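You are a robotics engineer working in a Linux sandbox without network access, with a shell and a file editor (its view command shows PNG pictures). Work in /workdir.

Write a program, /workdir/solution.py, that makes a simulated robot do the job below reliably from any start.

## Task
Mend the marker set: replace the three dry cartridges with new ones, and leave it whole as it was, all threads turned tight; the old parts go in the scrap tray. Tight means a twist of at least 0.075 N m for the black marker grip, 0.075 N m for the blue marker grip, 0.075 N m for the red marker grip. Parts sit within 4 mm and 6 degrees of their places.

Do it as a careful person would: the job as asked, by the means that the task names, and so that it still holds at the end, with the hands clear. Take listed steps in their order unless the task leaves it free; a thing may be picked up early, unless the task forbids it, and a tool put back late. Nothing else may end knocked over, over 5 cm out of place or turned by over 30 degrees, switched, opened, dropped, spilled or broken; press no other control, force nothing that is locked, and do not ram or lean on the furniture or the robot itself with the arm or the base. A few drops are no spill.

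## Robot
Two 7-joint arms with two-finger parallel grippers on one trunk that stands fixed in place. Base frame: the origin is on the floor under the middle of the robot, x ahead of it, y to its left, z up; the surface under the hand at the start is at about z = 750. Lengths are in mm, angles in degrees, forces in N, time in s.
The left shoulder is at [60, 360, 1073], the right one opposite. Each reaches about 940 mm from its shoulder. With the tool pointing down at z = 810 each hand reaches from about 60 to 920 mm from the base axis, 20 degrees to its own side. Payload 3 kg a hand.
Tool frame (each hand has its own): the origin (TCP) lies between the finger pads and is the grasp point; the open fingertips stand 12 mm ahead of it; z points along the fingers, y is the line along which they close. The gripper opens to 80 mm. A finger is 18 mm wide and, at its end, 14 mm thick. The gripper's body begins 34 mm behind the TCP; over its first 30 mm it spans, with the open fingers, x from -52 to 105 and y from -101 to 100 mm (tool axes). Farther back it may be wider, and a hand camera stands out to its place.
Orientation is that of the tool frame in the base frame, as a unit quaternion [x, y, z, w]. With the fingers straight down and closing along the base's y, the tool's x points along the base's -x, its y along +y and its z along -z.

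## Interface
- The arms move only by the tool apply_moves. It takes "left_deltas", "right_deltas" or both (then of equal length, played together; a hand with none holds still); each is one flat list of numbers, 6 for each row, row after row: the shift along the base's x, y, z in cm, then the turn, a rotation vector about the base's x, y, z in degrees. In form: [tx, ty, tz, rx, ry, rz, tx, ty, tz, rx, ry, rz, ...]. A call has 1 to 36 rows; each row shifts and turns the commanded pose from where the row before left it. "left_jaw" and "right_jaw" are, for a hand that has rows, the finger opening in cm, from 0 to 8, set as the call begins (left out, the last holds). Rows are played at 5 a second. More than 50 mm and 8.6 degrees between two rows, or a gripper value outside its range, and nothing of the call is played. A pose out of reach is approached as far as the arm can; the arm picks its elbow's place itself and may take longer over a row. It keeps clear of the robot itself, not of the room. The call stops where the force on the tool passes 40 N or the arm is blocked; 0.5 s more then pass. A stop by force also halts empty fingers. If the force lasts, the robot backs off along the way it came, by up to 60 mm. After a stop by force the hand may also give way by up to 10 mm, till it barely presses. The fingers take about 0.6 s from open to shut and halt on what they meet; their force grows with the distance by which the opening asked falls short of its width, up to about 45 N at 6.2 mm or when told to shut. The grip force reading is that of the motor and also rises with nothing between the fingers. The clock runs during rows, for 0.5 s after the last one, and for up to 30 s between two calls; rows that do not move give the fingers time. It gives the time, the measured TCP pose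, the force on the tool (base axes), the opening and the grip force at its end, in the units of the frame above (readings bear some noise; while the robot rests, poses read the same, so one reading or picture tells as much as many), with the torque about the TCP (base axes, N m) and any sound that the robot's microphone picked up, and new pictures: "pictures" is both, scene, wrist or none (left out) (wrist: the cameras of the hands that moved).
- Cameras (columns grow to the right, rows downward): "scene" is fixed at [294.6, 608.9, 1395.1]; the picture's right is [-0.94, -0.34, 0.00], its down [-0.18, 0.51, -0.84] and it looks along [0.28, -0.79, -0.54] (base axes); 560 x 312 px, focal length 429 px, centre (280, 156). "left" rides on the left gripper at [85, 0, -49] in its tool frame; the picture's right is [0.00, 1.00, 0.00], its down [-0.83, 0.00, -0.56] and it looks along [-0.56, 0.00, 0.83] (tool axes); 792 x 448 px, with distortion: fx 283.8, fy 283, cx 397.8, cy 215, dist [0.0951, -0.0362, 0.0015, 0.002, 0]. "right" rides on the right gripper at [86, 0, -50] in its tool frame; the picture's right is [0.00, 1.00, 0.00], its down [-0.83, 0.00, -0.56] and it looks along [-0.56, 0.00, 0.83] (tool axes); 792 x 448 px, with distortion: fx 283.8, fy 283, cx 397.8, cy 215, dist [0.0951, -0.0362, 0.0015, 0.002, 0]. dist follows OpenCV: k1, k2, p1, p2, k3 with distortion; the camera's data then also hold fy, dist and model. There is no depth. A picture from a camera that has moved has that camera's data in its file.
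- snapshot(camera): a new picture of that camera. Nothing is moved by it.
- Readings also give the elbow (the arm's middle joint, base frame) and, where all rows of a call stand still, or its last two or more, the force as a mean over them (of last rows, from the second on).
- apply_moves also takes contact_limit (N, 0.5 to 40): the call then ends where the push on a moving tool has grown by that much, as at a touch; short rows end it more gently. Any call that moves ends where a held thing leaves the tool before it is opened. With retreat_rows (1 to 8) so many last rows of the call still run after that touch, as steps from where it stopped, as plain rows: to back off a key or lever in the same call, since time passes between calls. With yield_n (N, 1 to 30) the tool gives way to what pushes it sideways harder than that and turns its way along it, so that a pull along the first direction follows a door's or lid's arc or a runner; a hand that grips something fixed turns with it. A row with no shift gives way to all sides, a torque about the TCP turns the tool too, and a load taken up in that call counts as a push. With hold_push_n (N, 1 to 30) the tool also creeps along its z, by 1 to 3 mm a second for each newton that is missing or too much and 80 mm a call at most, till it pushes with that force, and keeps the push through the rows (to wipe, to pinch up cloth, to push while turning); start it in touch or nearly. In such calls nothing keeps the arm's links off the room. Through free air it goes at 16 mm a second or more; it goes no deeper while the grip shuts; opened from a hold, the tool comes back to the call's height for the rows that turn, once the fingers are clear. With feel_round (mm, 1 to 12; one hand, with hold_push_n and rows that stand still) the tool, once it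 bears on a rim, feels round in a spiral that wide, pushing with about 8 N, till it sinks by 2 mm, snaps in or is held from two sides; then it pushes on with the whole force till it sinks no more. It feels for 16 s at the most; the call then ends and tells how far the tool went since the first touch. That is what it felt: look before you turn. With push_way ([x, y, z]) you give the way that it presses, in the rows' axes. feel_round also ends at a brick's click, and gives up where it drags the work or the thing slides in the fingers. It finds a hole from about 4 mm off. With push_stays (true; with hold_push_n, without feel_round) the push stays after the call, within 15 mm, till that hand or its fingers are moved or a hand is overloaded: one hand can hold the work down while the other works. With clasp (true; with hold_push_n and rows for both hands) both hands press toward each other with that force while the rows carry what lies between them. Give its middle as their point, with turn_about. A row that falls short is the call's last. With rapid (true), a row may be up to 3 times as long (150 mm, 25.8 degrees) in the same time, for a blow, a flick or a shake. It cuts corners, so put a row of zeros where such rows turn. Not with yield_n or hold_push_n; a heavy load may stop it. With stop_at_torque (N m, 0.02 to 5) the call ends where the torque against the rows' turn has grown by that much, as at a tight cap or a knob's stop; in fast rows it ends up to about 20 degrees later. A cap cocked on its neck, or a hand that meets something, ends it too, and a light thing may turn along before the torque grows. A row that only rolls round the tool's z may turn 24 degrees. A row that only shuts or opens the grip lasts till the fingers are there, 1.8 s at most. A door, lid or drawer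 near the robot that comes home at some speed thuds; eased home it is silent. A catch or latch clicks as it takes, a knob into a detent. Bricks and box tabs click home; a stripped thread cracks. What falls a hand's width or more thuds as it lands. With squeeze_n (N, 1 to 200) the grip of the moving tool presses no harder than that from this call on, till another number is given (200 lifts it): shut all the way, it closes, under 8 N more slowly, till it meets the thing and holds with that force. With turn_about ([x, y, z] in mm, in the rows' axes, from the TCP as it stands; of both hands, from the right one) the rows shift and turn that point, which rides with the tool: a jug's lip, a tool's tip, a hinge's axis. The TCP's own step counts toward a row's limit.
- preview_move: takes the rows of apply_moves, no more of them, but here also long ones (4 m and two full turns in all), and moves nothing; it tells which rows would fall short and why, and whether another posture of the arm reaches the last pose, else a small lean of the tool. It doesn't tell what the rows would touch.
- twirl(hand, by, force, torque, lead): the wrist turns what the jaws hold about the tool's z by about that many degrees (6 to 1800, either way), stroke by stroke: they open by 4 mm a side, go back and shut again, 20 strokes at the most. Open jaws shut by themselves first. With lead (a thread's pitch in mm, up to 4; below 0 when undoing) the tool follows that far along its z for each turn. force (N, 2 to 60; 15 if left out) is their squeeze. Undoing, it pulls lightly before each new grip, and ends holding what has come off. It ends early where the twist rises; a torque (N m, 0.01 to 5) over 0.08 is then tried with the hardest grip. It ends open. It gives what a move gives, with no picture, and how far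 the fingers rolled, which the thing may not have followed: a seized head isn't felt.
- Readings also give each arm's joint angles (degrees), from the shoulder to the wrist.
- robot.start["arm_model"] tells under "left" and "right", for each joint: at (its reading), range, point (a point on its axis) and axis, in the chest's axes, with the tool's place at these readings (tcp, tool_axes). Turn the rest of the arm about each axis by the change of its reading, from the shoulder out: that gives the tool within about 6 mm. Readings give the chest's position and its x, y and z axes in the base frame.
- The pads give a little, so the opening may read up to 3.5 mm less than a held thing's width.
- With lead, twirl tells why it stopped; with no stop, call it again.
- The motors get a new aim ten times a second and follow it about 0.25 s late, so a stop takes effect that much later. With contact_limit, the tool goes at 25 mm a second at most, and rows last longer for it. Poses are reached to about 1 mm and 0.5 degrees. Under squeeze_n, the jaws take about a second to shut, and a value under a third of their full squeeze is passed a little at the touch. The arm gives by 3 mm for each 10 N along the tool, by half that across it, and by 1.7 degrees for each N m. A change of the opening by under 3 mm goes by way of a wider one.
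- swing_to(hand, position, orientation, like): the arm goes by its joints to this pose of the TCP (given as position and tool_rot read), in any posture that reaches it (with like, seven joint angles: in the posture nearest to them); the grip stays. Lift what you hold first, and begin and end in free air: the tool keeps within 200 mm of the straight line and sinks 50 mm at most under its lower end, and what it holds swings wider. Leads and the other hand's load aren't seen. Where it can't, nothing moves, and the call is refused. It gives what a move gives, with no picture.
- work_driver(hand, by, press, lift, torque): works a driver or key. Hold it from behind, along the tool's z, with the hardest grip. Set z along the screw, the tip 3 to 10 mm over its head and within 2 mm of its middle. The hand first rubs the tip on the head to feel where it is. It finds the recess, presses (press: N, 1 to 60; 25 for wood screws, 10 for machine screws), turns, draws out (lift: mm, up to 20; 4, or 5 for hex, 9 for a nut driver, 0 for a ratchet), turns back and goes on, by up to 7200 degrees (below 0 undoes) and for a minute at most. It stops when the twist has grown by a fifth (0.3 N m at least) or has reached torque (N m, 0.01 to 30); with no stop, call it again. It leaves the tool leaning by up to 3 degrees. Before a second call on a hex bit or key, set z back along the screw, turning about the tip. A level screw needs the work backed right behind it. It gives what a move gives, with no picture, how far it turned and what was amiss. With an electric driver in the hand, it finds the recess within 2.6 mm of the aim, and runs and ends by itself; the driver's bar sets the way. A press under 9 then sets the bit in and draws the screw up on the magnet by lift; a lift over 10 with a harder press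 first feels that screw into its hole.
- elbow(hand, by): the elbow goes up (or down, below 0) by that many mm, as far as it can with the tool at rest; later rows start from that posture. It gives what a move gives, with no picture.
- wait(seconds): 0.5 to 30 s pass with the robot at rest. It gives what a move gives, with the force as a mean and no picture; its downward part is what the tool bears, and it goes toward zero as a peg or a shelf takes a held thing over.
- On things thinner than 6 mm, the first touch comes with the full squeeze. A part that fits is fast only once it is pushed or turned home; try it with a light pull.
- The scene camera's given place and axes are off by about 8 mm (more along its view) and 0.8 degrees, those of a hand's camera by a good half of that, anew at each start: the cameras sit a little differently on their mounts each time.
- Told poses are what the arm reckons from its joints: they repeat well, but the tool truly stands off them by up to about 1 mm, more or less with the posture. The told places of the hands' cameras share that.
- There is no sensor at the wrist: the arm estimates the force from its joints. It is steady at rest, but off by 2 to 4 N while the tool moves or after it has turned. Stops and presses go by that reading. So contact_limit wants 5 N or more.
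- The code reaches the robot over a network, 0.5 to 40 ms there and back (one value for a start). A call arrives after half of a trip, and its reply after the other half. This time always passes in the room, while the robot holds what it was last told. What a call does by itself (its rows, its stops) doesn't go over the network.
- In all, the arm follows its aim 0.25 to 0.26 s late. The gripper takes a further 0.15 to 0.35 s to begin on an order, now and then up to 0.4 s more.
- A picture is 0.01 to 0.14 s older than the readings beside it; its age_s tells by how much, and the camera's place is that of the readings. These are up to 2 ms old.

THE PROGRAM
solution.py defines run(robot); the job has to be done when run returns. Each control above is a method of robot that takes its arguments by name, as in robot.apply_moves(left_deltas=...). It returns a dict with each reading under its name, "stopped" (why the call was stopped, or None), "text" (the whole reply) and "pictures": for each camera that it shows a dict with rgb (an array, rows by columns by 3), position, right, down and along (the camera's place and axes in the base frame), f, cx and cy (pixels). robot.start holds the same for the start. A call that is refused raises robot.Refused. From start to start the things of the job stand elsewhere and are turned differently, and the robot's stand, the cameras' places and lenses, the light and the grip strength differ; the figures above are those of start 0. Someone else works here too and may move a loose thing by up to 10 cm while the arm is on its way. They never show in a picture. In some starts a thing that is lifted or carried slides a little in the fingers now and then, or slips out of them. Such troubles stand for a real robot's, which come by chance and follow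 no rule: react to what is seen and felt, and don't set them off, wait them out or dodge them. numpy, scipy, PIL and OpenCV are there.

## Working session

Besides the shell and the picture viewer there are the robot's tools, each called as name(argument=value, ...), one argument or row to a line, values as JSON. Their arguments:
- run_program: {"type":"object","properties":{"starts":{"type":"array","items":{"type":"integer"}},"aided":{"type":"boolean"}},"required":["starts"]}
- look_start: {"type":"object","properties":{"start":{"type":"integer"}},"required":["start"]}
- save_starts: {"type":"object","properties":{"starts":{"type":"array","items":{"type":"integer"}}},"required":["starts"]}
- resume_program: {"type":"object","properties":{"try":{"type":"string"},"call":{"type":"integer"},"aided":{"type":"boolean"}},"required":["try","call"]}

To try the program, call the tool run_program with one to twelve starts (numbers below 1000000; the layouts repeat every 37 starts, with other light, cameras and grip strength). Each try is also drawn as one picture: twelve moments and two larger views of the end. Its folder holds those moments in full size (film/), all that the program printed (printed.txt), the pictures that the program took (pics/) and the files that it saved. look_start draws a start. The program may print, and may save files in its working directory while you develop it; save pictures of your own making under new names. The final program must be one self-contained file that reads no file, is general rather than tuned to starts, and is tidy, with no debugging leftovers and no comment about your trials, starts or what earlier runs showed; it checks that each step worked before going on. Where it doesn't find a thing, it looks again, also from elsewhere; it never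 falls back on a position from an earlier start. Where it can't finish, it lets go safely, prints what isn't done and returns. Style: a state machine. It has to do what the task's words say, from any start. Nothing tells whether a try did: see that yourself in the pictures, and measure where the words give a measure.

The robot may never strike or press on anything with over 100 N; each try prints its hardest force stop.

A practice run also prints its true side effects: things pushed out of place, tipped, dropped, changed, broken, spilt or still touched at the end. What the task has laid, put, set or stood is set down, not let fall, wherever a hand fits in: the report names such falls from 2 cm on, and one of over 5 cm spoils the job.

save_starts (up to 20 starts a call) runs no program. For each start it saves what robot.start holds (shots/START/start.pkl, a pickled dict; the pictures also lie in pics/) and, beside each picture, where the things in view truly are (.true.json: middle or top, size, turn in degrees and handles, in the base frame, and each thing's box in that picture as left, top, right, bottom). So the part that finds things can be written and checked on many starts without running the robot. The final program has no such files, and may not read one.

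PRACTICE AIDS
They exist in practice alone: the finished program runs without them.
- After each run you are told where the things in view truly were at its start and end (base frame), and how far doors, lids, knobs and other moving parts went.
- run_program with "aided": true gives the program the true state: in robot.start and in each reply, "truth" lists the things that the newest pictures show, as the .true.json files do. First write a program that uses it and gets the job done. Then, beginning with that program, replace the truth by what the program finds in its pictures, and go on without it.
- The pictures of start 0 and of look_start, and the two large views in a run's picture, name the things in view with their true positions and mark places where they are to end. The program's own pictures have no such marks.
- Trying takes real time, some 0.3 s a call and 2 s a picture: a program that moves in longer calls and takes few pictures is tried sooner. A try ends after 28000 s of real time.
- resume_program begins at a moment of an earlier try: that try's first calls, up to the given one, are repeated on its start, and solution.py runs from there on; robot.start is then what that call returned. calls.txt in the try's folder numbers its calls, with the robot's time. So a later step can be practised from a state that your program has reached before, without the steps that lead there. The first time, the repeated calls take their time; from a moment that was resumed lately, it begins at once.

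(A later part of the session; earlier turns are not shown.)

```bash
cd /workdir && cat src/70_job.py src/dev_truth.py src/dev_log.py
```

```text
# ------------------------------------------------------------------------------------------------------------- the job

LIGHT_SQUEEZE, INK_SQUEEZE, GRIP_SQUEEZE, FIRM_SQUEEZE = 9.0, 22.0, 26.0, 40.0
BARREL_PLAY = 6.0
SCRAP_ANGLES = ((-70, 0.0), (-62, 0.0), (-54, 0.5), (-46, 1.0), (25, 1.0), (32, 0.5), (40, 0.0), (48, 0.0))
INK_ANGLES = tuple((angle, (angle / 25) ** 2) for angle in range(0, 46, 5))


class State(Enum):
    SURVEY, CHOOSE, UNSCREW, PARK, PULL, SCRAP, FETCH, INSERT, PICK, FIT, TIGHTEN, RECOVER, INSPECT, END = range(14)


class Dropped(Exception):
    """What the hand carried is gone."""


class Job:
    def __init__(self, robot):
        self.robot = robot
        self.arms = [Arm(robot, name) for name in SIDE]
        self.bench = Bench()
        self.eyes = Eyes(self.bench)
        self.plan = Planner(self.bench, self.arms)
        self.arm = self.marker = self.stick = self.hold = None

    def run(self):
        state = State.SURVEY
        while state is not State.END:
            try:
                state = getattr(self, state.name.lower())()
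            except Dropped:
                state = State.RECOVER
        self.withdraw()

    # ---- moves that all states share

    def use(self, arm):
        """Makes this the working arm, with the other one out of the way."""
        for other in self.arms:
            if other is not arm and np.linalg.norm(other.pose.p - other.home.p) > 20:
                self.arm = other
                self.travel(other.home)
        self.arm = arm

    def check_load(self):
        if self.hold is not None and self.arm.width < 2 * self.stick.radius - 5.0:
            raise Dropped

    def move(self, *path, **options):
        arrived = self.arm.move(*path, **options)
        self.check_load()
        return arrived

    def feel(self, goal, **options):
        arrived = self.arm.feel(goal, **options)
        self.check_load()
        return arrived

    def travel(self, goal, opening=None):
        arm = self.arm
        skin = hand_skin(max(arm.width, opening or 0.0))
        if self.hold is not None:
            skin = np.vstack([skin, stick_skin(self.stick, self.hold)])
        for _ in range(3):
            path = next((route for route in self.plan.routes(arm, goal, skin) if arm.can_follow(route)), None)
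            if path is None:
                break
            arrived = self.move(*path)
            arm.note_drift()
            if arrived and np.linalg.norm(arm.pose.p - goal.p) < 6.0:
                if opening is not None and abs(opening - arm.width) > 3.0:
                    arm.open(opening)
                return
        raise Stuck(f"the {arm.name} hand finds no way to {np.round(goal.p)}")

    def above(self, pose, by):
        return pose._replace(p=at_height(pose.p, max(pose.p[2] + by, self.bench.table + 135.0)))

    def take(self, stick, choose, squeeze):
        """Grips the stick, after a look from just above it; plans anew if it has been moved."""
        grip = stick.kind == "grip"
        for _ in range(5):
            choice = choose()
            if choice.cost > 3 * HOPELESS:
                break
            self.use(choice.arm)
            expected = stick.foot + stick.hold * stick.axis
            hover = self.above(choice.pose, 58.0 if grip else 45.0)
            self.travel(hover, GRIP_OPENING if grip else INK_OPENING)
            self.find(stick)
            shift = stick.foot + stick.hold * stick.axis - expected
            if np.linalg.norm(shift) > 6.0 or np.linalg.norm(self.arm.pose.p - hover.p) > 6.0:
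                continue
            grasp = choice.pose._replace(p=choice.pose.p + shift)
            self.move(raised(grasp, 50.0 if grip else 28.0))
            if self.feel(grasp, shift=10.0):
                self.arm.shut(squeeze)
                if abs(self.arm.width - 2 * stick.radius + 0.8) < 2.8:
                    self.stick, self.hold = stick, held_at(stick, grasp.tilt)
                    return
                self.arm.open(GRIP_OPENING if grip else INK_OPENING)
            self.move(hover)
        raise Stuck(f"the {stick.name} cannot be gripped")

    def let_go(self, opening, place):
        arm, stick = self.arm, self.stick
        stick.foot, stick.axis, stick.place = arm.pose.p + arm.axes @ self.hold.foot, arm.axes @ self.hold.axis, place
        self.hold = None
        arm.open(opening)

    def find(self, stick):
        if not self.eyes.see_stick(self.arm.look(), stick):
            raise Stuck(f"the {stick.name} is not to be seen")

    # ---- the states

    def survey(self):
        """Finds the markers, learns how each hand's camera sits, and finds the cartridges and the tray."""
        first = [View(self.robot.start["pictures"][arm.name], arm) for arm in self.arms]
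        self.eyes.search_holder(first)
        views = []
        for arm in self.arms:
            self.use(arm)
            own = []
            for ahead, left, up, yaw, tilt in ((-75, -30, 185, 0, 30), (-25, -75, 190, -25, 0), (-30, -20, 190, 85, 0),
                                               (-55, -45, 190, 185, 0)):
                p = self.bench.by_holder(ahead, arm.side * left, up)
                self.travel(Pose(p, arm.side * yaw, tilt))
                own.append(arm.look())
            self.eyes.calibrate(arm, own)
            views += own
        self.eyes.search_loose(first + views)
        return State.CHOOSE

    def choose(self):
        """All grips come off first, so that the hands have room; they go back on last."""
        steps = ((State.UNSCREW, lambda m: m.grip.place == "barrel" and m.new.place != "barrel"),
                 (State.PULL, lambda m: m.dry.place != "tray"),
                 (State.FETCH, lambda m: m.new.place != "barrel"),
                 (State.TIGHTEN, lambda m: m.grip.place == "barrel" and not m.tight),
                 (State.PICK, lambda m: m.grip.place != "barrel"))
        for state, is_due in steps:
            for self.marker in self.bench.markers:
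                if is_due(self.marker):
                    return state
        return State.INSPECT

    def screw_pose(self, way):
        """The start of a stroke: way is 1 to undo the grip and -1 to tighten it."""
        choice = best_of(self.plan.screwing(arm, self.marker) for arm in self.arms)
        return choice._replace(pose=choice.pose._replace(yaw=choice.pose.yaw - way * HALF_STROKE))

    def stroke(self, start, end, squeeze, roll=ROW_ROLL):
        """Goes to the stroke's start with open fingers, takes hold of the grip, and turns it."""
        arm = self.arm
        if abs(arm.aim.yaw - start.yaw) > 1.0:
            if arm.width < GRIP_OPENING - 3.0:
                arm.open(GRIP_OPENING)
            arm.move(start)
        if arm.width > GRIP_OPENING - 3.0:
            arm.shut(squeeze)
        if abs(arm.width - 2 * GRIP_RADIUS) > 4.0 or not arm.move(end, roll=roll):
            raise Stuck(f"the {self.marker.grip.name} cannot be turned")

    def screw(self, first, way, count):
        """One more full stroke after count of them; the hand follows the thread."""
        start, end = (raised(first, way * THREAD_PITCH * min(n * 2 * HALF_STROKE, THREAD_TURN) / 360) for n in (count, count + 1))
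        self.stroke(start, end._replace(yaw=start.yaw + 2 * way * HALF_STROKE), GRIP_SQUEEZE)

    def unscrew(self):
        grip = self.marker.grip
        self.take(grip, lambda: self.screw_pose(1), FIRM_SQUEEZE)
        arm, first = self.arm, self.arm.aim
        for count in range(7):
            self.hold = None
            self.screw(first, 1, count)
            if (count + 1) * 2 * HALF_STROKE > THREAD_TURN:
                self.hold, end = held_at(grip, 0.0), arm.aim
                self.move(raised(end, 18.0), shift=9.0)
                if self.eyes.shows_cartridge(arm.look(), self.marker):
                    grip.place = "hand"
                    self.move(raised(end, 38.0), shift=10.0)
                    return State.PARK
                self.feel(end)
        raise Stuck(f"the {grip.name} does not come off")

    def park(self):
        arm, grip = self.arm, self.stick
        choice = self.plan.parking(arm, self.marker, self.hold)
        self.travel(self.above(choice.pose, 0.0))
        self.hold = self.eyes.see_held(arm.look(), grip, self.hold)
        pose = pose_for(self.hold, choice.pose.p + tool_axes(*choice.pose[1:]) @ held_at(grip, 0).foot, choice.pose.yaw)
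        self.move(raised(pose, 14.0))
        if self.feel(raised(pose, -5.0), shift=4.0):
            raise Stuck(f"there is no table under the {grip.name}")
        self.let_go(GRIP_OPENING, "table")
        self.move(self.above(pose, 0.0))
        self.find(grip)
        return State.CHOOSE

    def pull(self):
        dry = self.marker.dry
        self.take(dry, lambda: self.plan.fetching(dry, SCRAP_ANGLES, lambda arm, hold: self.plan.scrapping(arm, dry, hold)),
                  INK_SQUEEZE)
        dry.place = "hand"
        self.move(raised(self.arm.aim, MOUTH - BORE_FLOOR + 15.0), shift=15.0)
        return State.SCRAP

    def scrap(self):
        arm, dry = self.arm, self.stick
        for _ in range(4):
            expected = self.bench.tray
            self.travel(self.above(self.plan.scrapping(arm, dry, self.hold).pose, 120.0))
            view = arm.look()
            self.hold = self.eyes.see_held(view, dry, self.hold)
            self.eyes.see_tray(view)
            pose = self.plan.scrapping(arm, dry, self.hold).pose
            if np.linalg.norm(self.bench.tray.p - expected.p) < 10.0:
                self.travel(self.above(pose, 120.0))
                self.move(raised(pose, 30.0))
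                self.feel(pose)
                self.let_go(LET_GO_OPENING, "tray")
                self.move(self.above(pose, 120.0))
                self.find(dry)
                return State.CHOOSE
        raise Stuck("the tray does not stay in its place")

    def fetch(self):
        marker, new = self.marker, self.marker.new
        self.take(new, lambda: self.plan.fetching(new, INK_ANGLES, lambda arm, hold: self.plan.seating(arm, marker, new, hold)),
                  INK_SQUEEZE)
        new.place = "hand"
        self.move(raised(self.arm.aim, 45.0), shift=15.0)
        return State.INSERT

    def insert(self):
        arm, marker, new = self.arm, self.marker, self.stick
        depth = MOUTH - BORE_FLOOR
        yaw = self.plan.seating(arm, marker, new, self.hold).pose.yaw
        self.travel(raised(pose_for(self.hold, self.bench.seat(marker, new), yaw), depth + 38.0))
        for _ in range(4):
            view = arm.look()
            self.hold = self.eyes.see_held(view, new, self.hold)
            pose = pose_for(self.hold, self.bench.seat(marker, new), yaw)
            self.move(raised(pose, depth + 8.0))
            arm.look()
            if self.feel(raised(pose, depth - 12.0), shift=3.0) and self.feel(raised(pose, 2.0), shift=10.0):
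                self.let_go(LET_GO_OPENING, "barrel")
                self.move(self.above(pose, 45.0))
                self.find(new)
                return State.CHOOSE
            self.move(raised(pose, depth + 20.0))
        raise Stuck(f"the {new.name} does not go into its barrel")

    def pick(self):
        marker, grip = self.marker, self.marker.grip
        self.take(grip, lambda: self.plan.fetching(grip, ((0, 0.0),), lambda arm, hold: self.plan.seating(arm, marker, grip, hold)),
                  GRIP_SQUEEZE)
        grip.place = "hand"
        return State.FIT

    def fit(self):
        arm, marker, grip = self.arm, self.marker, self.stick
        yaw = self.plan.seating(arm, marker, grip, self.hold).pose.yaw
        self.travel(raised(pose_for(self.hold, self.bench.seat(marker, grip), yaw), 55.0))
        for _ in range(4):
            self.hold = self.eyes.see_held(arm.look(), grip, self.hold)
            pose = pose_for(self.hold, self.bench.seat(marker, grip), yaw)
            self.move(raised(pose, 38.0))
            self.feel(pose, shift=4.0)
            if arm.pose.p[2] - pose.p[2] < 5.5:
                self.let_go(GRIP_OPENING, "barrel")
                self.move(raised(pose, 62.0))
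                return State.TIGHTEN
            self.move(raised(pose, 55.0))
        raise Stuck(f"the {grip.name} does not go onto its barrel")

    def tighten(self):
        marker, grip = self.marker, self.marker.grip
        slack = THREAD_PITCH * THREAD_TURN / 360
        grip.foot, grip.axis = self.bench.seat(marker, grip) + slack * UP, UP

        def choose():
            choice = self.screw_pose(-1)
            return choice._replace(pose=choice.pose._replace(p=grip.foot + GRIP_HOLD * grip.axis))

        self.take(grip, choose, GRIP_SQUEEZE)
        arm, first, self.hold = self.arm, self.arm.aim, None
        for count in range(7):
            self.screw(first, -1, count)
            if (count + 1) * 2 * HALF_STROKE > THREAD_TURN:
                end = Pose(arm.aim.p, self.bench.holder.yaw + 90.0 * arm.side, 0.0)
                self.stroke(end._replace(yaw=end.yaw + 36.0), end, FIRM_SQUEEZE, roll=4.0)
                loaded = arm.twist()
                arm.open(GRIP_OPENING)
                twist = loaded - arm.twist()
                print(f"{grip.name}: twist {twist:.2f} N m")
                if twist > 2 * TWIST_NEEDED:
                    marker.tight = True
                    self.stroke(end, end._replace(yaw=end.yaw + BARREL_PLAY), LIGHT_SQUEEZE)
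                    arm.open(GRIP_OPENING)
                    self.move(raised(end, 60.0))
                    self.bench.settle_sticks()
                    self.find(grip)
                    return State.CHOOSE
        raise Stuck(f"the {grip.name} does not get tight")

    def recover(self):
        raise Stuck(f"the {self.stick.name} was dropped")

    def inspect(self):
        return State.END

    def withdraw(self):
        self.use(None)


def run(robot):
    Job(robot).run()


class View:
    def __init__(self, picture, arm):
        self.picture, self.arm, self.truth = picture, arm, arm.reply.get("truth")


def t_things(views, name):
    out = {}
    for v in views:
        for t in v.truth:
            if t["name"] == name and "centre" in t:
                out[tuple(t["centre"])] = t
    return list(out.values())


class Eyes:
    def __init__(self, bench):
        self.bench = bench

    def search_holder(self, views):
        b = self.bench
        b.holder = Spot(at_height(t_things(views, "blue marker barrel")[0]["centre"], 750.0), 0.0)
        for i, m in enumerate(b.markers):
            m.socket = (i - 1) * SOCKET_PITCH
        b.settle_sticks()

    def calibrate(self, arm, views):
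        pass

    def search_loose(self, views):
        b = self.bench
        views = views[:2] if len(t_things(views, "ink cartridge")) > 3 else views
        ink = sorted(t_things(views, "ink cartridge"), key=lambda t: t["centre"][1])
        for t, m in zip(ink, (b.markers[2], b.markers[0], b.markers[1])):
            m.new.foot = at_height(t["centre"], 755.0)
        t = t_things(views, "cartridge holder")[-1]
        b.ink_block = Spot(at_height(t["centre"], 750.0), t["yaw"] + 90)
        self.see_tray(*views)

    def see_tray(self, *views):
        ts = t_things(views, "scrap tray")
        if ts:
            t = ts[-1]
            new = Spot(at_height(t["centre"], 750.0), t["yaw"])
            if self.bench.tray is not None and np.linalg.norm(new.p - self.bench.tray.p) > 3:
                print("TRAY MOVED", self.bench.tray, new)
            self.bench.tray = new
        return bool(ts)

    def see_stick(self, view, stick):
        name = {"grip": f"{stick.colour} marker grip", "dry": "dry cartridge", "new": "ink cartridge"}[stick.kind]
        ts = t_things([view], name)
        mid = stick.foot + stick.axis * (47.5 if stick.kind != "grip" else 30.5)
        if not ts:
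            print("not in truth", stick.name)
            return stick.place == "tray"
        if stick.kind == "new" and stick.place == "block":
            hb = t_things([view], "cartridge holder")
            if hb:
                new = Spot(at_height(hb[0]["centre"], 750.0), hb[0]["yaw"] + 90)
                old = self.bench.ink_block
                if np.linalg.norm(new.p - old.p) > 3:
                    print("BLOCK MOVED", old, new)
                    for m in self.bench.markers:
                        if m.new.place == "block":
                            m.new.foot = new.p + turned(new.yaw) @ turned(old.yaw).T @ (m.new.foot - old.p)
                    self.bench.ink_block = new
                    mid = stick.foot + 47.5 * UP
        t = min(ts, key=lambda t: np.linalg.norm(t["centre"] - mid))
        d = np.array(t["centre"]) - mid
        print(f"   see {stick.name} {stick.place} off {np.round(d, 1)} tilt {t['tilt']} yaw {t['yaw']} z {t['foot_top_z']}")
        if t["tilt"] < 10:
            stick.foot, stick.axis = at_height(t["centre"], stick.foot[2] if stick.place == "barrel" else t["foot_top_z"][0]), UP
            if stick.place == "barrel" and stick.kind != "grip":
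                stick.foot[2] = 759.4
        else:
            stick.axis = unit(at_height(stick.axis, 0.0))
            stick.foot = np.array(t["centre"]) - 47.5 * stick.axis
        return True

    def see_held(self, view, stick, hold):
        name = {"grip": f"{stick.colour} marker grip", "dry": "dry cartridge", "new": "ink cartridge"}[stick.kind]
        arm = view.arm
        mid = arm.pose.p + arm.axes @ (hold.foot + hold.axis * (47.5 if stick.kind != "grip" else 30.5))
        ts = t_things([view], name)
        if ts:
            t = min(ts, key=lambda t: np.linalg.norm(t["centre"] - mid))
            d = (np.array(t["centre"]) - mid) @ arm.axes
            print(f"   held {stick.name} off(tool) {np.round(d, 1)} tilt {t['tilt']} expected {np.degrees(np.arccos((arm.axes @ hold.axis)[2])):.0f}")
            if np.linalg.norm(d) > 1.5:
                return hold._replace(foot=hold.foot + d)
        return hold

    def shows_cartridge(self, view, marker):
        t = t_things([view], f"{marker.colour} marker barrel")
        return not t or t[0]["foot_top_z"][0] < 760


import pickle as _pickle, time as _time, traceback as _tb, sys as _sys
np.set_printoptions(precision=1, suppress=True, linewidth=200)


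class _Rec:
    def __init__(self, robot):
        self._r, self.start, self.Refused, self.log, self.n = robot, robot.start, robot.Refused, [], 0
        self.t = 0
        self.log.append(("start", {}, self._pack(robot.start), "", 0))

    def _pack(self, o):
        o = dict(o)
        if o.get("pictures"):
            o["pictures"] = {k: dict(p, rgb=cv2.imencode(".png", p["rgb"])[1]) for k, p in o["pictures"].items()}
        return o

    def __getattr__(self, name):
        def call(**k):
            t0 = _time.time()
            o = getattr(self._r, name)(**k)
            o["real"] = _time.time() - t0
            self.n += 1
            f, tags = _sys._getframe(1), []
            while f is not None:
                if isinstance(f.f_locals.get("self"), Job):
                    tags.append(f.f_code.co_name)
                    job = f.f_locals["self"]
                f = f.f_back
            tag = "/".join(t for t in tags[::-1] if t not in ("run", "g"))
            if tags and job.marker is not None:
                tag = job.marker.colour + ":" + tag
            self.log.append((name, k, self._pack(o), tag, self.n))
            self.t = o.get("t", self.t)
            extra = [l for l in o["text"].split("\n") if not l.startswith(("left", "right", "chest", "t:", "stopped", "every row"))]
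            if name == "preview_move":
                if "every row" not in o["text"]:
                    print(f"  #{self.n} {tag} PREVIEW {o['text'][:200]}")
            elif o.get("stopped") or extra:
                h = "left" if "left_deltas" in k else "right"
                st = str(o.get("stopped") or "").replace("the force on the tool changed by as much as was asked; the commanded pose now lies on the row's line, as far along as the tool got", "TOUCH")
                print(f"  #{self.n} t={o.get('t')} {tag} {st[:160]} {extra or ''} p={o.get(h + '_position')} w={o.get(h + '_grip_width')}")
            return o
        return call


_run = run
_REC = []
for _s in State:
    if hasattr(Job, _s.name.lower()) and _s.name != "CHOOSE":
        def _wrap(f, name):
            def g(self):
                print(f"{name} {self.marker.colour if self.marker else ''} #{_REC[0].n} t={_REC[0].t}")
                return f(self)
            g.__name__ = f.__name__
            return g
        setattr(Job, _s.name.lower(), _wrap(getattr(Job, _s.name.lower()), _s.name))


def run(robot):
    rec = _Rec(robot)
    _REC[:] = [rec]
    t0 = _time.time()
    try:
        _run(rec)
    except Exception:
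        print(_tb.format_exc()[-900:])
        try:
            rec.apply_moves(right_deltas=[0] * 12, left_deltas=[0] * 12, pictures="both")
        except Exception as e:
            print(e)
    print(f"calls {rec.n} robot time {rec.t} real {_time.time() - t0:.0f} cpu {_time.process_time():.0f}")
    _pickle.dump(rec.log, open("log.pkl", "wb"))
```

```bash
cd /workdir && cat src/exp_torque.py lg.py sh.py aimerr.py cam0.py; ls runs/011_start0 runs/012_start6; cat runs/012_start6/printed.txt | head -120
```

```text
def survey(self):
    first = [View(self.robot.start["pictures"][arm.name], arm) for arm in self.arms]
    self.eyes.search_holder(first)
    self.marker = m = self.bench.markers[1]
    self.take(m.grip, lambda: self.screw_pose(0), 3.0)
    arm, self.hold = self.arm, None
    mid = arm.aim
    def Y(d): return mid._replace(yaw=mid.yaw + d)
    def rel():
        arm.send([arm.aim], pictures="wrist")
        T = {t["name"]: t for t in arm.reply["truth"]}
        h = T.get("refill holder", {})
        return wrap(T["blue marker grip"]["yaw"] - T["blue marker barrel"]["yaw"]), T["blue marker barrel"]["yaw"], h.get("centre"), h.get("yaw")
    def breakaway():
        r0 = rel()[0]
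        for sq in (3, 5, 7, 9, 12, 15, 19, 25, 40):
            arm.open(33); arm.move(Y(0)); arm.shut(sq); arm.move(Y(30), roll=8)
            r = rel()
            if abs(wrap(r[0] - r0)) > 4:
                print("  BREAKAWAY at", sq, arm.reply[arm.name + "_grip_force"], r); return
        print("  NO BREAKAWAY")
    def test(tag, sq, tq):
        arm.open(33); arm.move(Y(22)); arm.move(Y(18)); arm.shut(sq)
        ok = arm.move(Y(-18), roll=3.0, stop_at_torque=tq)
        a0 = arm.reply[arm.name + "_moment"][2]; g = arm.reply[arm.name + "_grip_force"]
        y = arm.pose.yaw - mid.yaw
        a = arm.twist(); arm.open(33); b = arm.twist()
        print(f"  {tag} sq {sq}/{g} tq {tq} stopped {not ok} after {18 - y:.0f} deg  rest diff {a0 - b:.2f} {a - b:.2f}")
    breakaway()
    arm.open(33); arm.move(Y(-100)); arm.shut(20); arm.move(Y(110))
    for tq in (0.1, 0.1, 0.15, 0.15): test("free", 22, tq)
    arm.open(33); arm.move(Y(130)); arm.shut(17); arm.move(Y(-130)); print("  tightened", rel())
    breakaway()
    arm.open(33); arm.move(Y(100)); arm.shut(17); arm.move(Y(0)); print("  tightened", rel())
    for tq in (0.1, 0.15, 0.15, 0.2): test("tight", 24, tq)
    print("  after tests", rel())
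    arm.move(Y(0))
    t = arm.reply["t"]
    o = self.robot.twirl(hand=arm.name, by=90, force=15, torque=0.13, lead=2)
    arm.read(o); arm.aim = arm.pose
    print("  twirl", o["t"] - t, o["stopped"], o.get("fingers rolled"), o.get("strokes"), rel())
    breakaway()
    arm.open(33); arm.move(raised(mid, 70))
    return State.END
Job.survey = survey
import pickle,glob,sys,cv2,numpy as np
def load(run):
    d=(glob.glob(f"/workdir/runs/{run}") or glob.glob(f"/workdir/runs/{run}*"))[0]
    return pickle.load(open(d+'/log.pkl','rb'))
def pic(o,h):
    p=dict(o['pictures'][h]); p['rgb']=cv2.imdecode(p['rgb'],1); return p
def hand(k): return 'left' if 'left_deltas' in k else 'right'
if __name__=='__main__':
    L=load(sys.argv[1]); a,b=int(sys.argv[2]),int(sys.argv[3]); h='right'
    for name,k,o,tag,n in L[a:b+1]:
        if name=='preview_move': continue
        if name=='apply_moves': h=hand(k)
        r=np.array(k.get(h+'_deltas',[0]*6)).reshape(-1,6)
        opt={x.replace(h+'_',''):v for x,v in k.items() if 'deltas' not in x}
        print(n,tag.replace('g/',''),f"t={o['t']}",h[0],len(r),(r.sum(0)*[10,10,10,1,1,1]).round(1).tolist(),opt,o[h+'_position'],'F',o[h+'_wrist_force'],'M',o[h+'_moment'],'w',o[h+'_grip_width'],o[h+'_grip_force'],'j7',o[h+'_joint angles'][6],'STOP' if o['stopped'] else '')
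"""python3 sh.py RUN pattern [RUN pattern ...]  -> v/a.png; pattern = regex on 'n tag' or comma list of call numbers"""
import sys,os,re
from lg import *
crop=os.environ.get('CROP'); Z=float(os.environ.get('Z',1)); NC=int(os.environ.get('NC',2)); G=float(os.environ.get('G',1))
T=[]
for run,pat in zip(sys.argv[1::2],sys.argv[2::2]):
    for name,k,o,tag,n in load(run):
        if not o.get('pictures'): continue
        if (str(n) in pat.split(',')) if pat[0].isdigit() else re.search(pat,tag):
            for h in o['pictures']:
                if h=='scene' and not os.environ.get('SCENE'): continue
                im=pic(o,h)['rgb'][:,:,::-1]
                im=cv2.rotate(im,cv2.ROTATE_180) if h!='scene' else cv2.resize(im,(792,448))
                if crop:
                    x0,y0,x1,y1=map(int,crop.split(',')); im=im[y0:y1,x0:x1]
                im=cv2.resize(im,None,fx=Z,fy=Z,interpolation=cv2.INTER_CUBIC if Z>1 else cv2.INTER_AREA)
                if G!=1: im=(255*(im/255.)**G).astype(np.uint8)
                cv2.putText(im,f'{run[-7:]} {n} {h[0]} {tag[:22]}',(3,14),0,.45,(0,255,255),1); T.append(im)
print(len(T))
while len(T)%NC: T.append(T[0]*0)
cv2.imwrite('v/a.png',np.vstack([np.hstack(T[i:i+NC]) for i in range(0,len(T),NC)]))
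import sys
from lg import *
exec(open('src/10_head.py').read()); exec(open('src/20_plan.py').read())
np.set_printoptions(precision=1,suppress=True,linewidth=220)
L=load(sys.argv[1]); a,b=int(sys.argv[2]),int(sys.argv[3])
aim={h:[np.array(L[0][2][h+'_position']),Rotation.from_quat(L[0][2][h+'_tool_rot'])] for h in SIDE}
for name,k,o,tag,n in L[1:]:
    if name!='apply_moves': continue
    h=hand(k); r=np.array(k[h+'_deltas']).reshape(-1,6)
    p=np.array(o[h+'_position']); R=Rotation.from_quat(o[h+'_tool_rot'])
    if o['stopped']:
        d=r[:,:3].sum(0)*10; d/=np.linalg.norm(d); aim[h][0]=aim[h][0]+d*((p-aim[h][0])@d)
    else:
        for x in r: aim[h][0]=aim[h][0]+x[:3]*10; aim[h][1]=Rotation.from_rotvec(x[3:],degrees=True)*aim[h][1]
    A=R.as_matrix(); j=o[h+'_joint angles']; sh=np.array([60,-360*SIDE[h],1073.])
    rough=bearing(p-sh)-SIDE[h]*j[6]; yaw=rough+wrap(bearing(A[:,1])-90-rough); tilt=np.degrees(np.arctan2(A[:,2]@heading(yaw),-A[2,2]))
    q=posture(sh,SIDE[h],p,yaw,tilt)
    if a<=n<=b: print(n,tag[-28:],h[0],p,f'y{yaw:.0f} t{tilt:.0f}','err',p-aim[h][0],(R*aim[h][1].inv()).as_rotvec(degrees=True),'J',np.round(j).astype(int).tolist(),f'model {q.stretch:.0f} {q.bend:.0f} {q.roll:.0f}','STOP' if o['stopped'] else '')
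import numpy as np,cv2,pickle
from scipy.spatial.transform import Rotation as Rot
def proj(p,X):
    C=np.array([p['right'],p['down'],p['along']]); q=(X-p['position'])@C.T
    x=q[...,0]/q[...,2]; y=q[...,1]/q[...,2]
    k1,k2,p1,p2,_=p.get('dist',np.zeros(5)); r2=x*x+y*y; f=1+k1*r2+k2*r2*r2
    xd=x*f+2*p1*x*y+p2*(r2+2*x*x); yd=y*f+p1*(r2+2*y*y)+2*p2*x*y
    bad=(r2>2.6)|(q[...,2]<1)
    u=np.stack([p['f']*xd+p['cx'],p.get('fy',p['f'])*yd+p['cy']],-1); u[bad]=-100
    return u
def rect(p,X):
    u=proj(p,X).astype(np.float32); return cv2.remap(p['rgb'][:,:,::-1].copy(),u[...,0],u[...,1],cv2.INTER_CUBIC)
runs/011_start0:
calls.txt
film
film.png
log.pkl
pics
printed.txt
solution.py

runs/012_start6:
calls.txt
film
film.png
log.pkl
pics
printed.txt
solution.py
SURVEY  #0 t=0
UNSCREW red #28 t=43.6
   see red grip barrel off [0.  0.  0.1] tilt 0 yaw -90.0 z [823.0, 884.0]
PARK red #49 t=83.0
   held red grip off(tool) [-0.6 -0.1  1.1] tilt 0 expected 0
  #54 t=93.3 red:park/feel stopped in row 5 (right hand): TOUCH  p=[669.5, -208.2, 789.2] w=20.9
  #56 t=95.5 red:park/feel stopped in row 4 (right hand): TOUCH  p=[669.3, -208.1, 789.3] w=20.9
   see red grip table off [ 0.7  0.1 -1.3] tilt 0 yaw 137.0 z [750.0, 811.0]
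UNSCREW blue #59 t=99.0
   see blue grip barrel off [0.  0.  0.1] tilt 0 yaw -90.0 z [823.0, 884.0]
PARK blue #77 t=130.4
   held blue grip off(tool) [-0.4 -0.9  1.5] tilt 1 expected 0
  #82 t=139.8 blue:park/feel stopped in row 5 (right hand): TOUCH  p=[660.6, -118.8, 790.3] w=20.9
  #84 t=141.9 blue:park/feel stopped in row 4 (right hand): TOUCH  p=[660.5, -118.6, 790.3] w=20.9
   see blue grip table off [-0.1  0.3 -0.8] tilt 0 yaw 150.0 z [750.0, 811.0]
UNSCREW black #87 t=144.9
   see black grip barrel off [0.  0.  0.1] tilt 0 yaw -90.0 z [823.0, 884.0]
PARK black #105 t=177.1
   held black grip off(tool) [-1.4  0.2 -0.4] tilt 0 expected 0
  #110 t=186.9 black:park/feel stopped in row 5 (right hand): TOUCH  p=[669.4, -0.3, 787.8] w=21.1
  #112 t=188.9 black:park/feel stopped in row 4 (right hand): TOUCH  p=[669.2, 0.1, 787.8] w=21.1
   see black grip table off [ 0.8 -0.1  0.2] tilt 0 yaw 141.0 z [750.0, 811.0]
PULL red #115 t=192.0
   see red dry cartridge barrel off [ 0.   0.  -0.9] tilt 0 yaw -85.0 z [759.0, 854.0]
SCRAP red #123 t=204.7
   held red dry cartridge off(tool) [-1.5 -0.1 -1.3] tilt 76 expected 76
   see red dry cartridge tray off [  0.2  -0.4 -14.2] tilt 90 yaw 144.0 z [753.0, 767.0]
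PULL blue #133 t=219.0
   see blue dry cartridge barrel off [ 0.   0.  -0.9] tilt 0 yaw -87.0 z [759.0, 854.0]
SCRAP blue #141 t=232.1
   held blue dry cartridge off(tool) [-1.6 -0.4  0.5] tilt 68 expected 68
   see blue dry cartridge tray off [ -2.   -2.5 -21. ] tilt 90 yaw 144.0 z [753.0, 768.0]
PULL black #151 t=245.2
   see black dry cartridge barrel off [ 0.   0.  -0.9] tilt 0 yaw -86.0 z [759.0, 854.0]
SCRAP black #159 t=258.6
   held black dry cartridge off(tool) [-2.8  0.6 -0.5] tilt 72 expected 72
  #166 t=269.1 black:scrap/feel stopped in row 5 (right hand): TOUCH  p=[833.3, -268.4, 791.4] w=11.0
   see black dry cartridge tray off [ 3.7  5.4 -7.1] tilt 90 yaw 143.0 z [764.0, 779.0]
FETCH red #171 t=274.1
   see red new cartridge block off [ 0.   0.  -0.5] tilt 0 yaw -107.0 z [755.0, 850.0]
INSERT red #179 t=284.4
   held red new cartridge off(tool) [ 1.8 -0.7 -0.5] tilt 0 expected 0
   see red new cartridge barrel off [ 0.2 -0.4 -3.2] tilt 0 yaw -67.0 z [759.0, 854.0]
FETCH blue #189 t=296.9
   see blue new cartridge block off [ 0.   1.  -0.5] tilt 0 yaw -107.0 z [755.0, 850.0]
INSERT blue #199 t=313.1
   held blue new cartridge off(tool) [-2.1 -0.1  2.2] tilt 0 expected 0
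  #206 t=321.3 blue:insert/feel stopped in row 2 (left hand): TOUCH  p=[725.3, -102.4, 899.5] w=11.2
   see blue new cartridge barrel off [-0.2 -0.2 -1.7] tilt 0 yaw -117.0 z [759.0, 854.0]
FETCH black #211 t=330.6
   see black new cartridge block off [ 0.   2.  -0.5] tilt 0 yaw -108.0 z [755.0, 850.0]
INSERT black #221 t=347.7
   held black new cartridge off(tool) [ 3.5 -0.3 -0.7] tilt 0 expected 0
  #227 t=354.8 black:insert/feel stopped in row 6 (right hand): TOUCH  p=[731.5, -40.3, 915.8] w=11.2
   see black new cartridge barrel off [ 1.1  0.3 -3.1] tilt 0 yaw -48.0 z [759.0, 854.0]
PICK red #233 t=363.6
   see red grip table off [ 0.   0.  -0.5] tilt 0 yaw 137.0 z [750.0, 811.0]
FIT red #240 t=372.8
   held red grip off(tool) [-1.1 -0.4  0.1] tilt 0 expected 0
  #245 t=380.4 red:fit/feel stopped in row 7 (right hand): TOUCH  p=[727.7, -162.4, 880.1] w=21.3
  #247 t=384.2 red:fit/feel stopped in row 11 (right hand): TOUCH  p=[728.2, -163.2, 865.6] w=21.1
  #249 t=386.4 red:fit/feel stopped in row 4 (right hand): TOUCH  p=[728.3, -163.0, 865.6] w=21.1
TIGHTEN red #251 t=388.5
   see red grip barrel off [0. 0. 0.] tilt 0 yaw 38.0 z [827.0, 888.0]
red grip: twist 0.50 N m
   see red grip barrel off [-1.   0.   0.1] tilt 0 yaw 37.0 z [823.0, 884.0]
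PICK blue #282 t=439.6
   see blue grip table off [ 0.   0.  -0.5] tilt 0 yaw 150.0 z [750.0, 811.0]
FIT blue #288 t=450.2
   held blue grip off(tool) [-0.2 -0.6 -0. ] tilt 0 expected 0
  #293 t=457.6 blue:fit/feel stopped in row 10 (right hand): TOUCH  p=[728.1, -104.6, 865.7] w=21.1
  #295 t=459.6 blue:fit/feel stopped in row 4 (right hand): TOUCH  p=[727.8, -104.8, 865.9] w=21.1
TIGHTEN blue #297 t=461.7
   see blue grip barrel off [-1.  0.  0.] tilt 0 yaw -171.0 z [827.0, 888.0]
blue grip: twist 0.42 N m
   see blue grip barrel off [-2.  -1.   0.1] tilt 0 yaw -175.0 z [823.0, 884.0]
PICK black #328 t=511.0
   see black grip table off [ 0.   0.  -0.5] tilt 0 yaw 141.0 z [750.0, 811.0]
FIT black #334 t=520.6
   held black grip off(tool) [-0.9 -0.3 -0.3] tilt 0 expected 0
  #339 t=528.0 black:fit/feel stopped in row 10 (right hand): TOUCH  p=[728.9, -46.7, 866.9] w=21.1
  #341 t=530.3 black:fit/feel stopped in row 5 (right hand): TOUCH  p=[728.7, -46.4, 866.4] w=21.1
TIGHTEN black #343 t=532.7
   see black grip barrel off [ 1. -1.  0.] tilt 0 yaw -170.0 z [827.0, 888.0]
black grip: twist 0.32 N m
   see black grip barrel off [ 1.  -1.   0.1] tilt 0 yaw -170.0 z [823.0, 884.0]
INSPECT black #374 t=582.0
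calls 376 robot time 585.9 real 957 cpu 14
```

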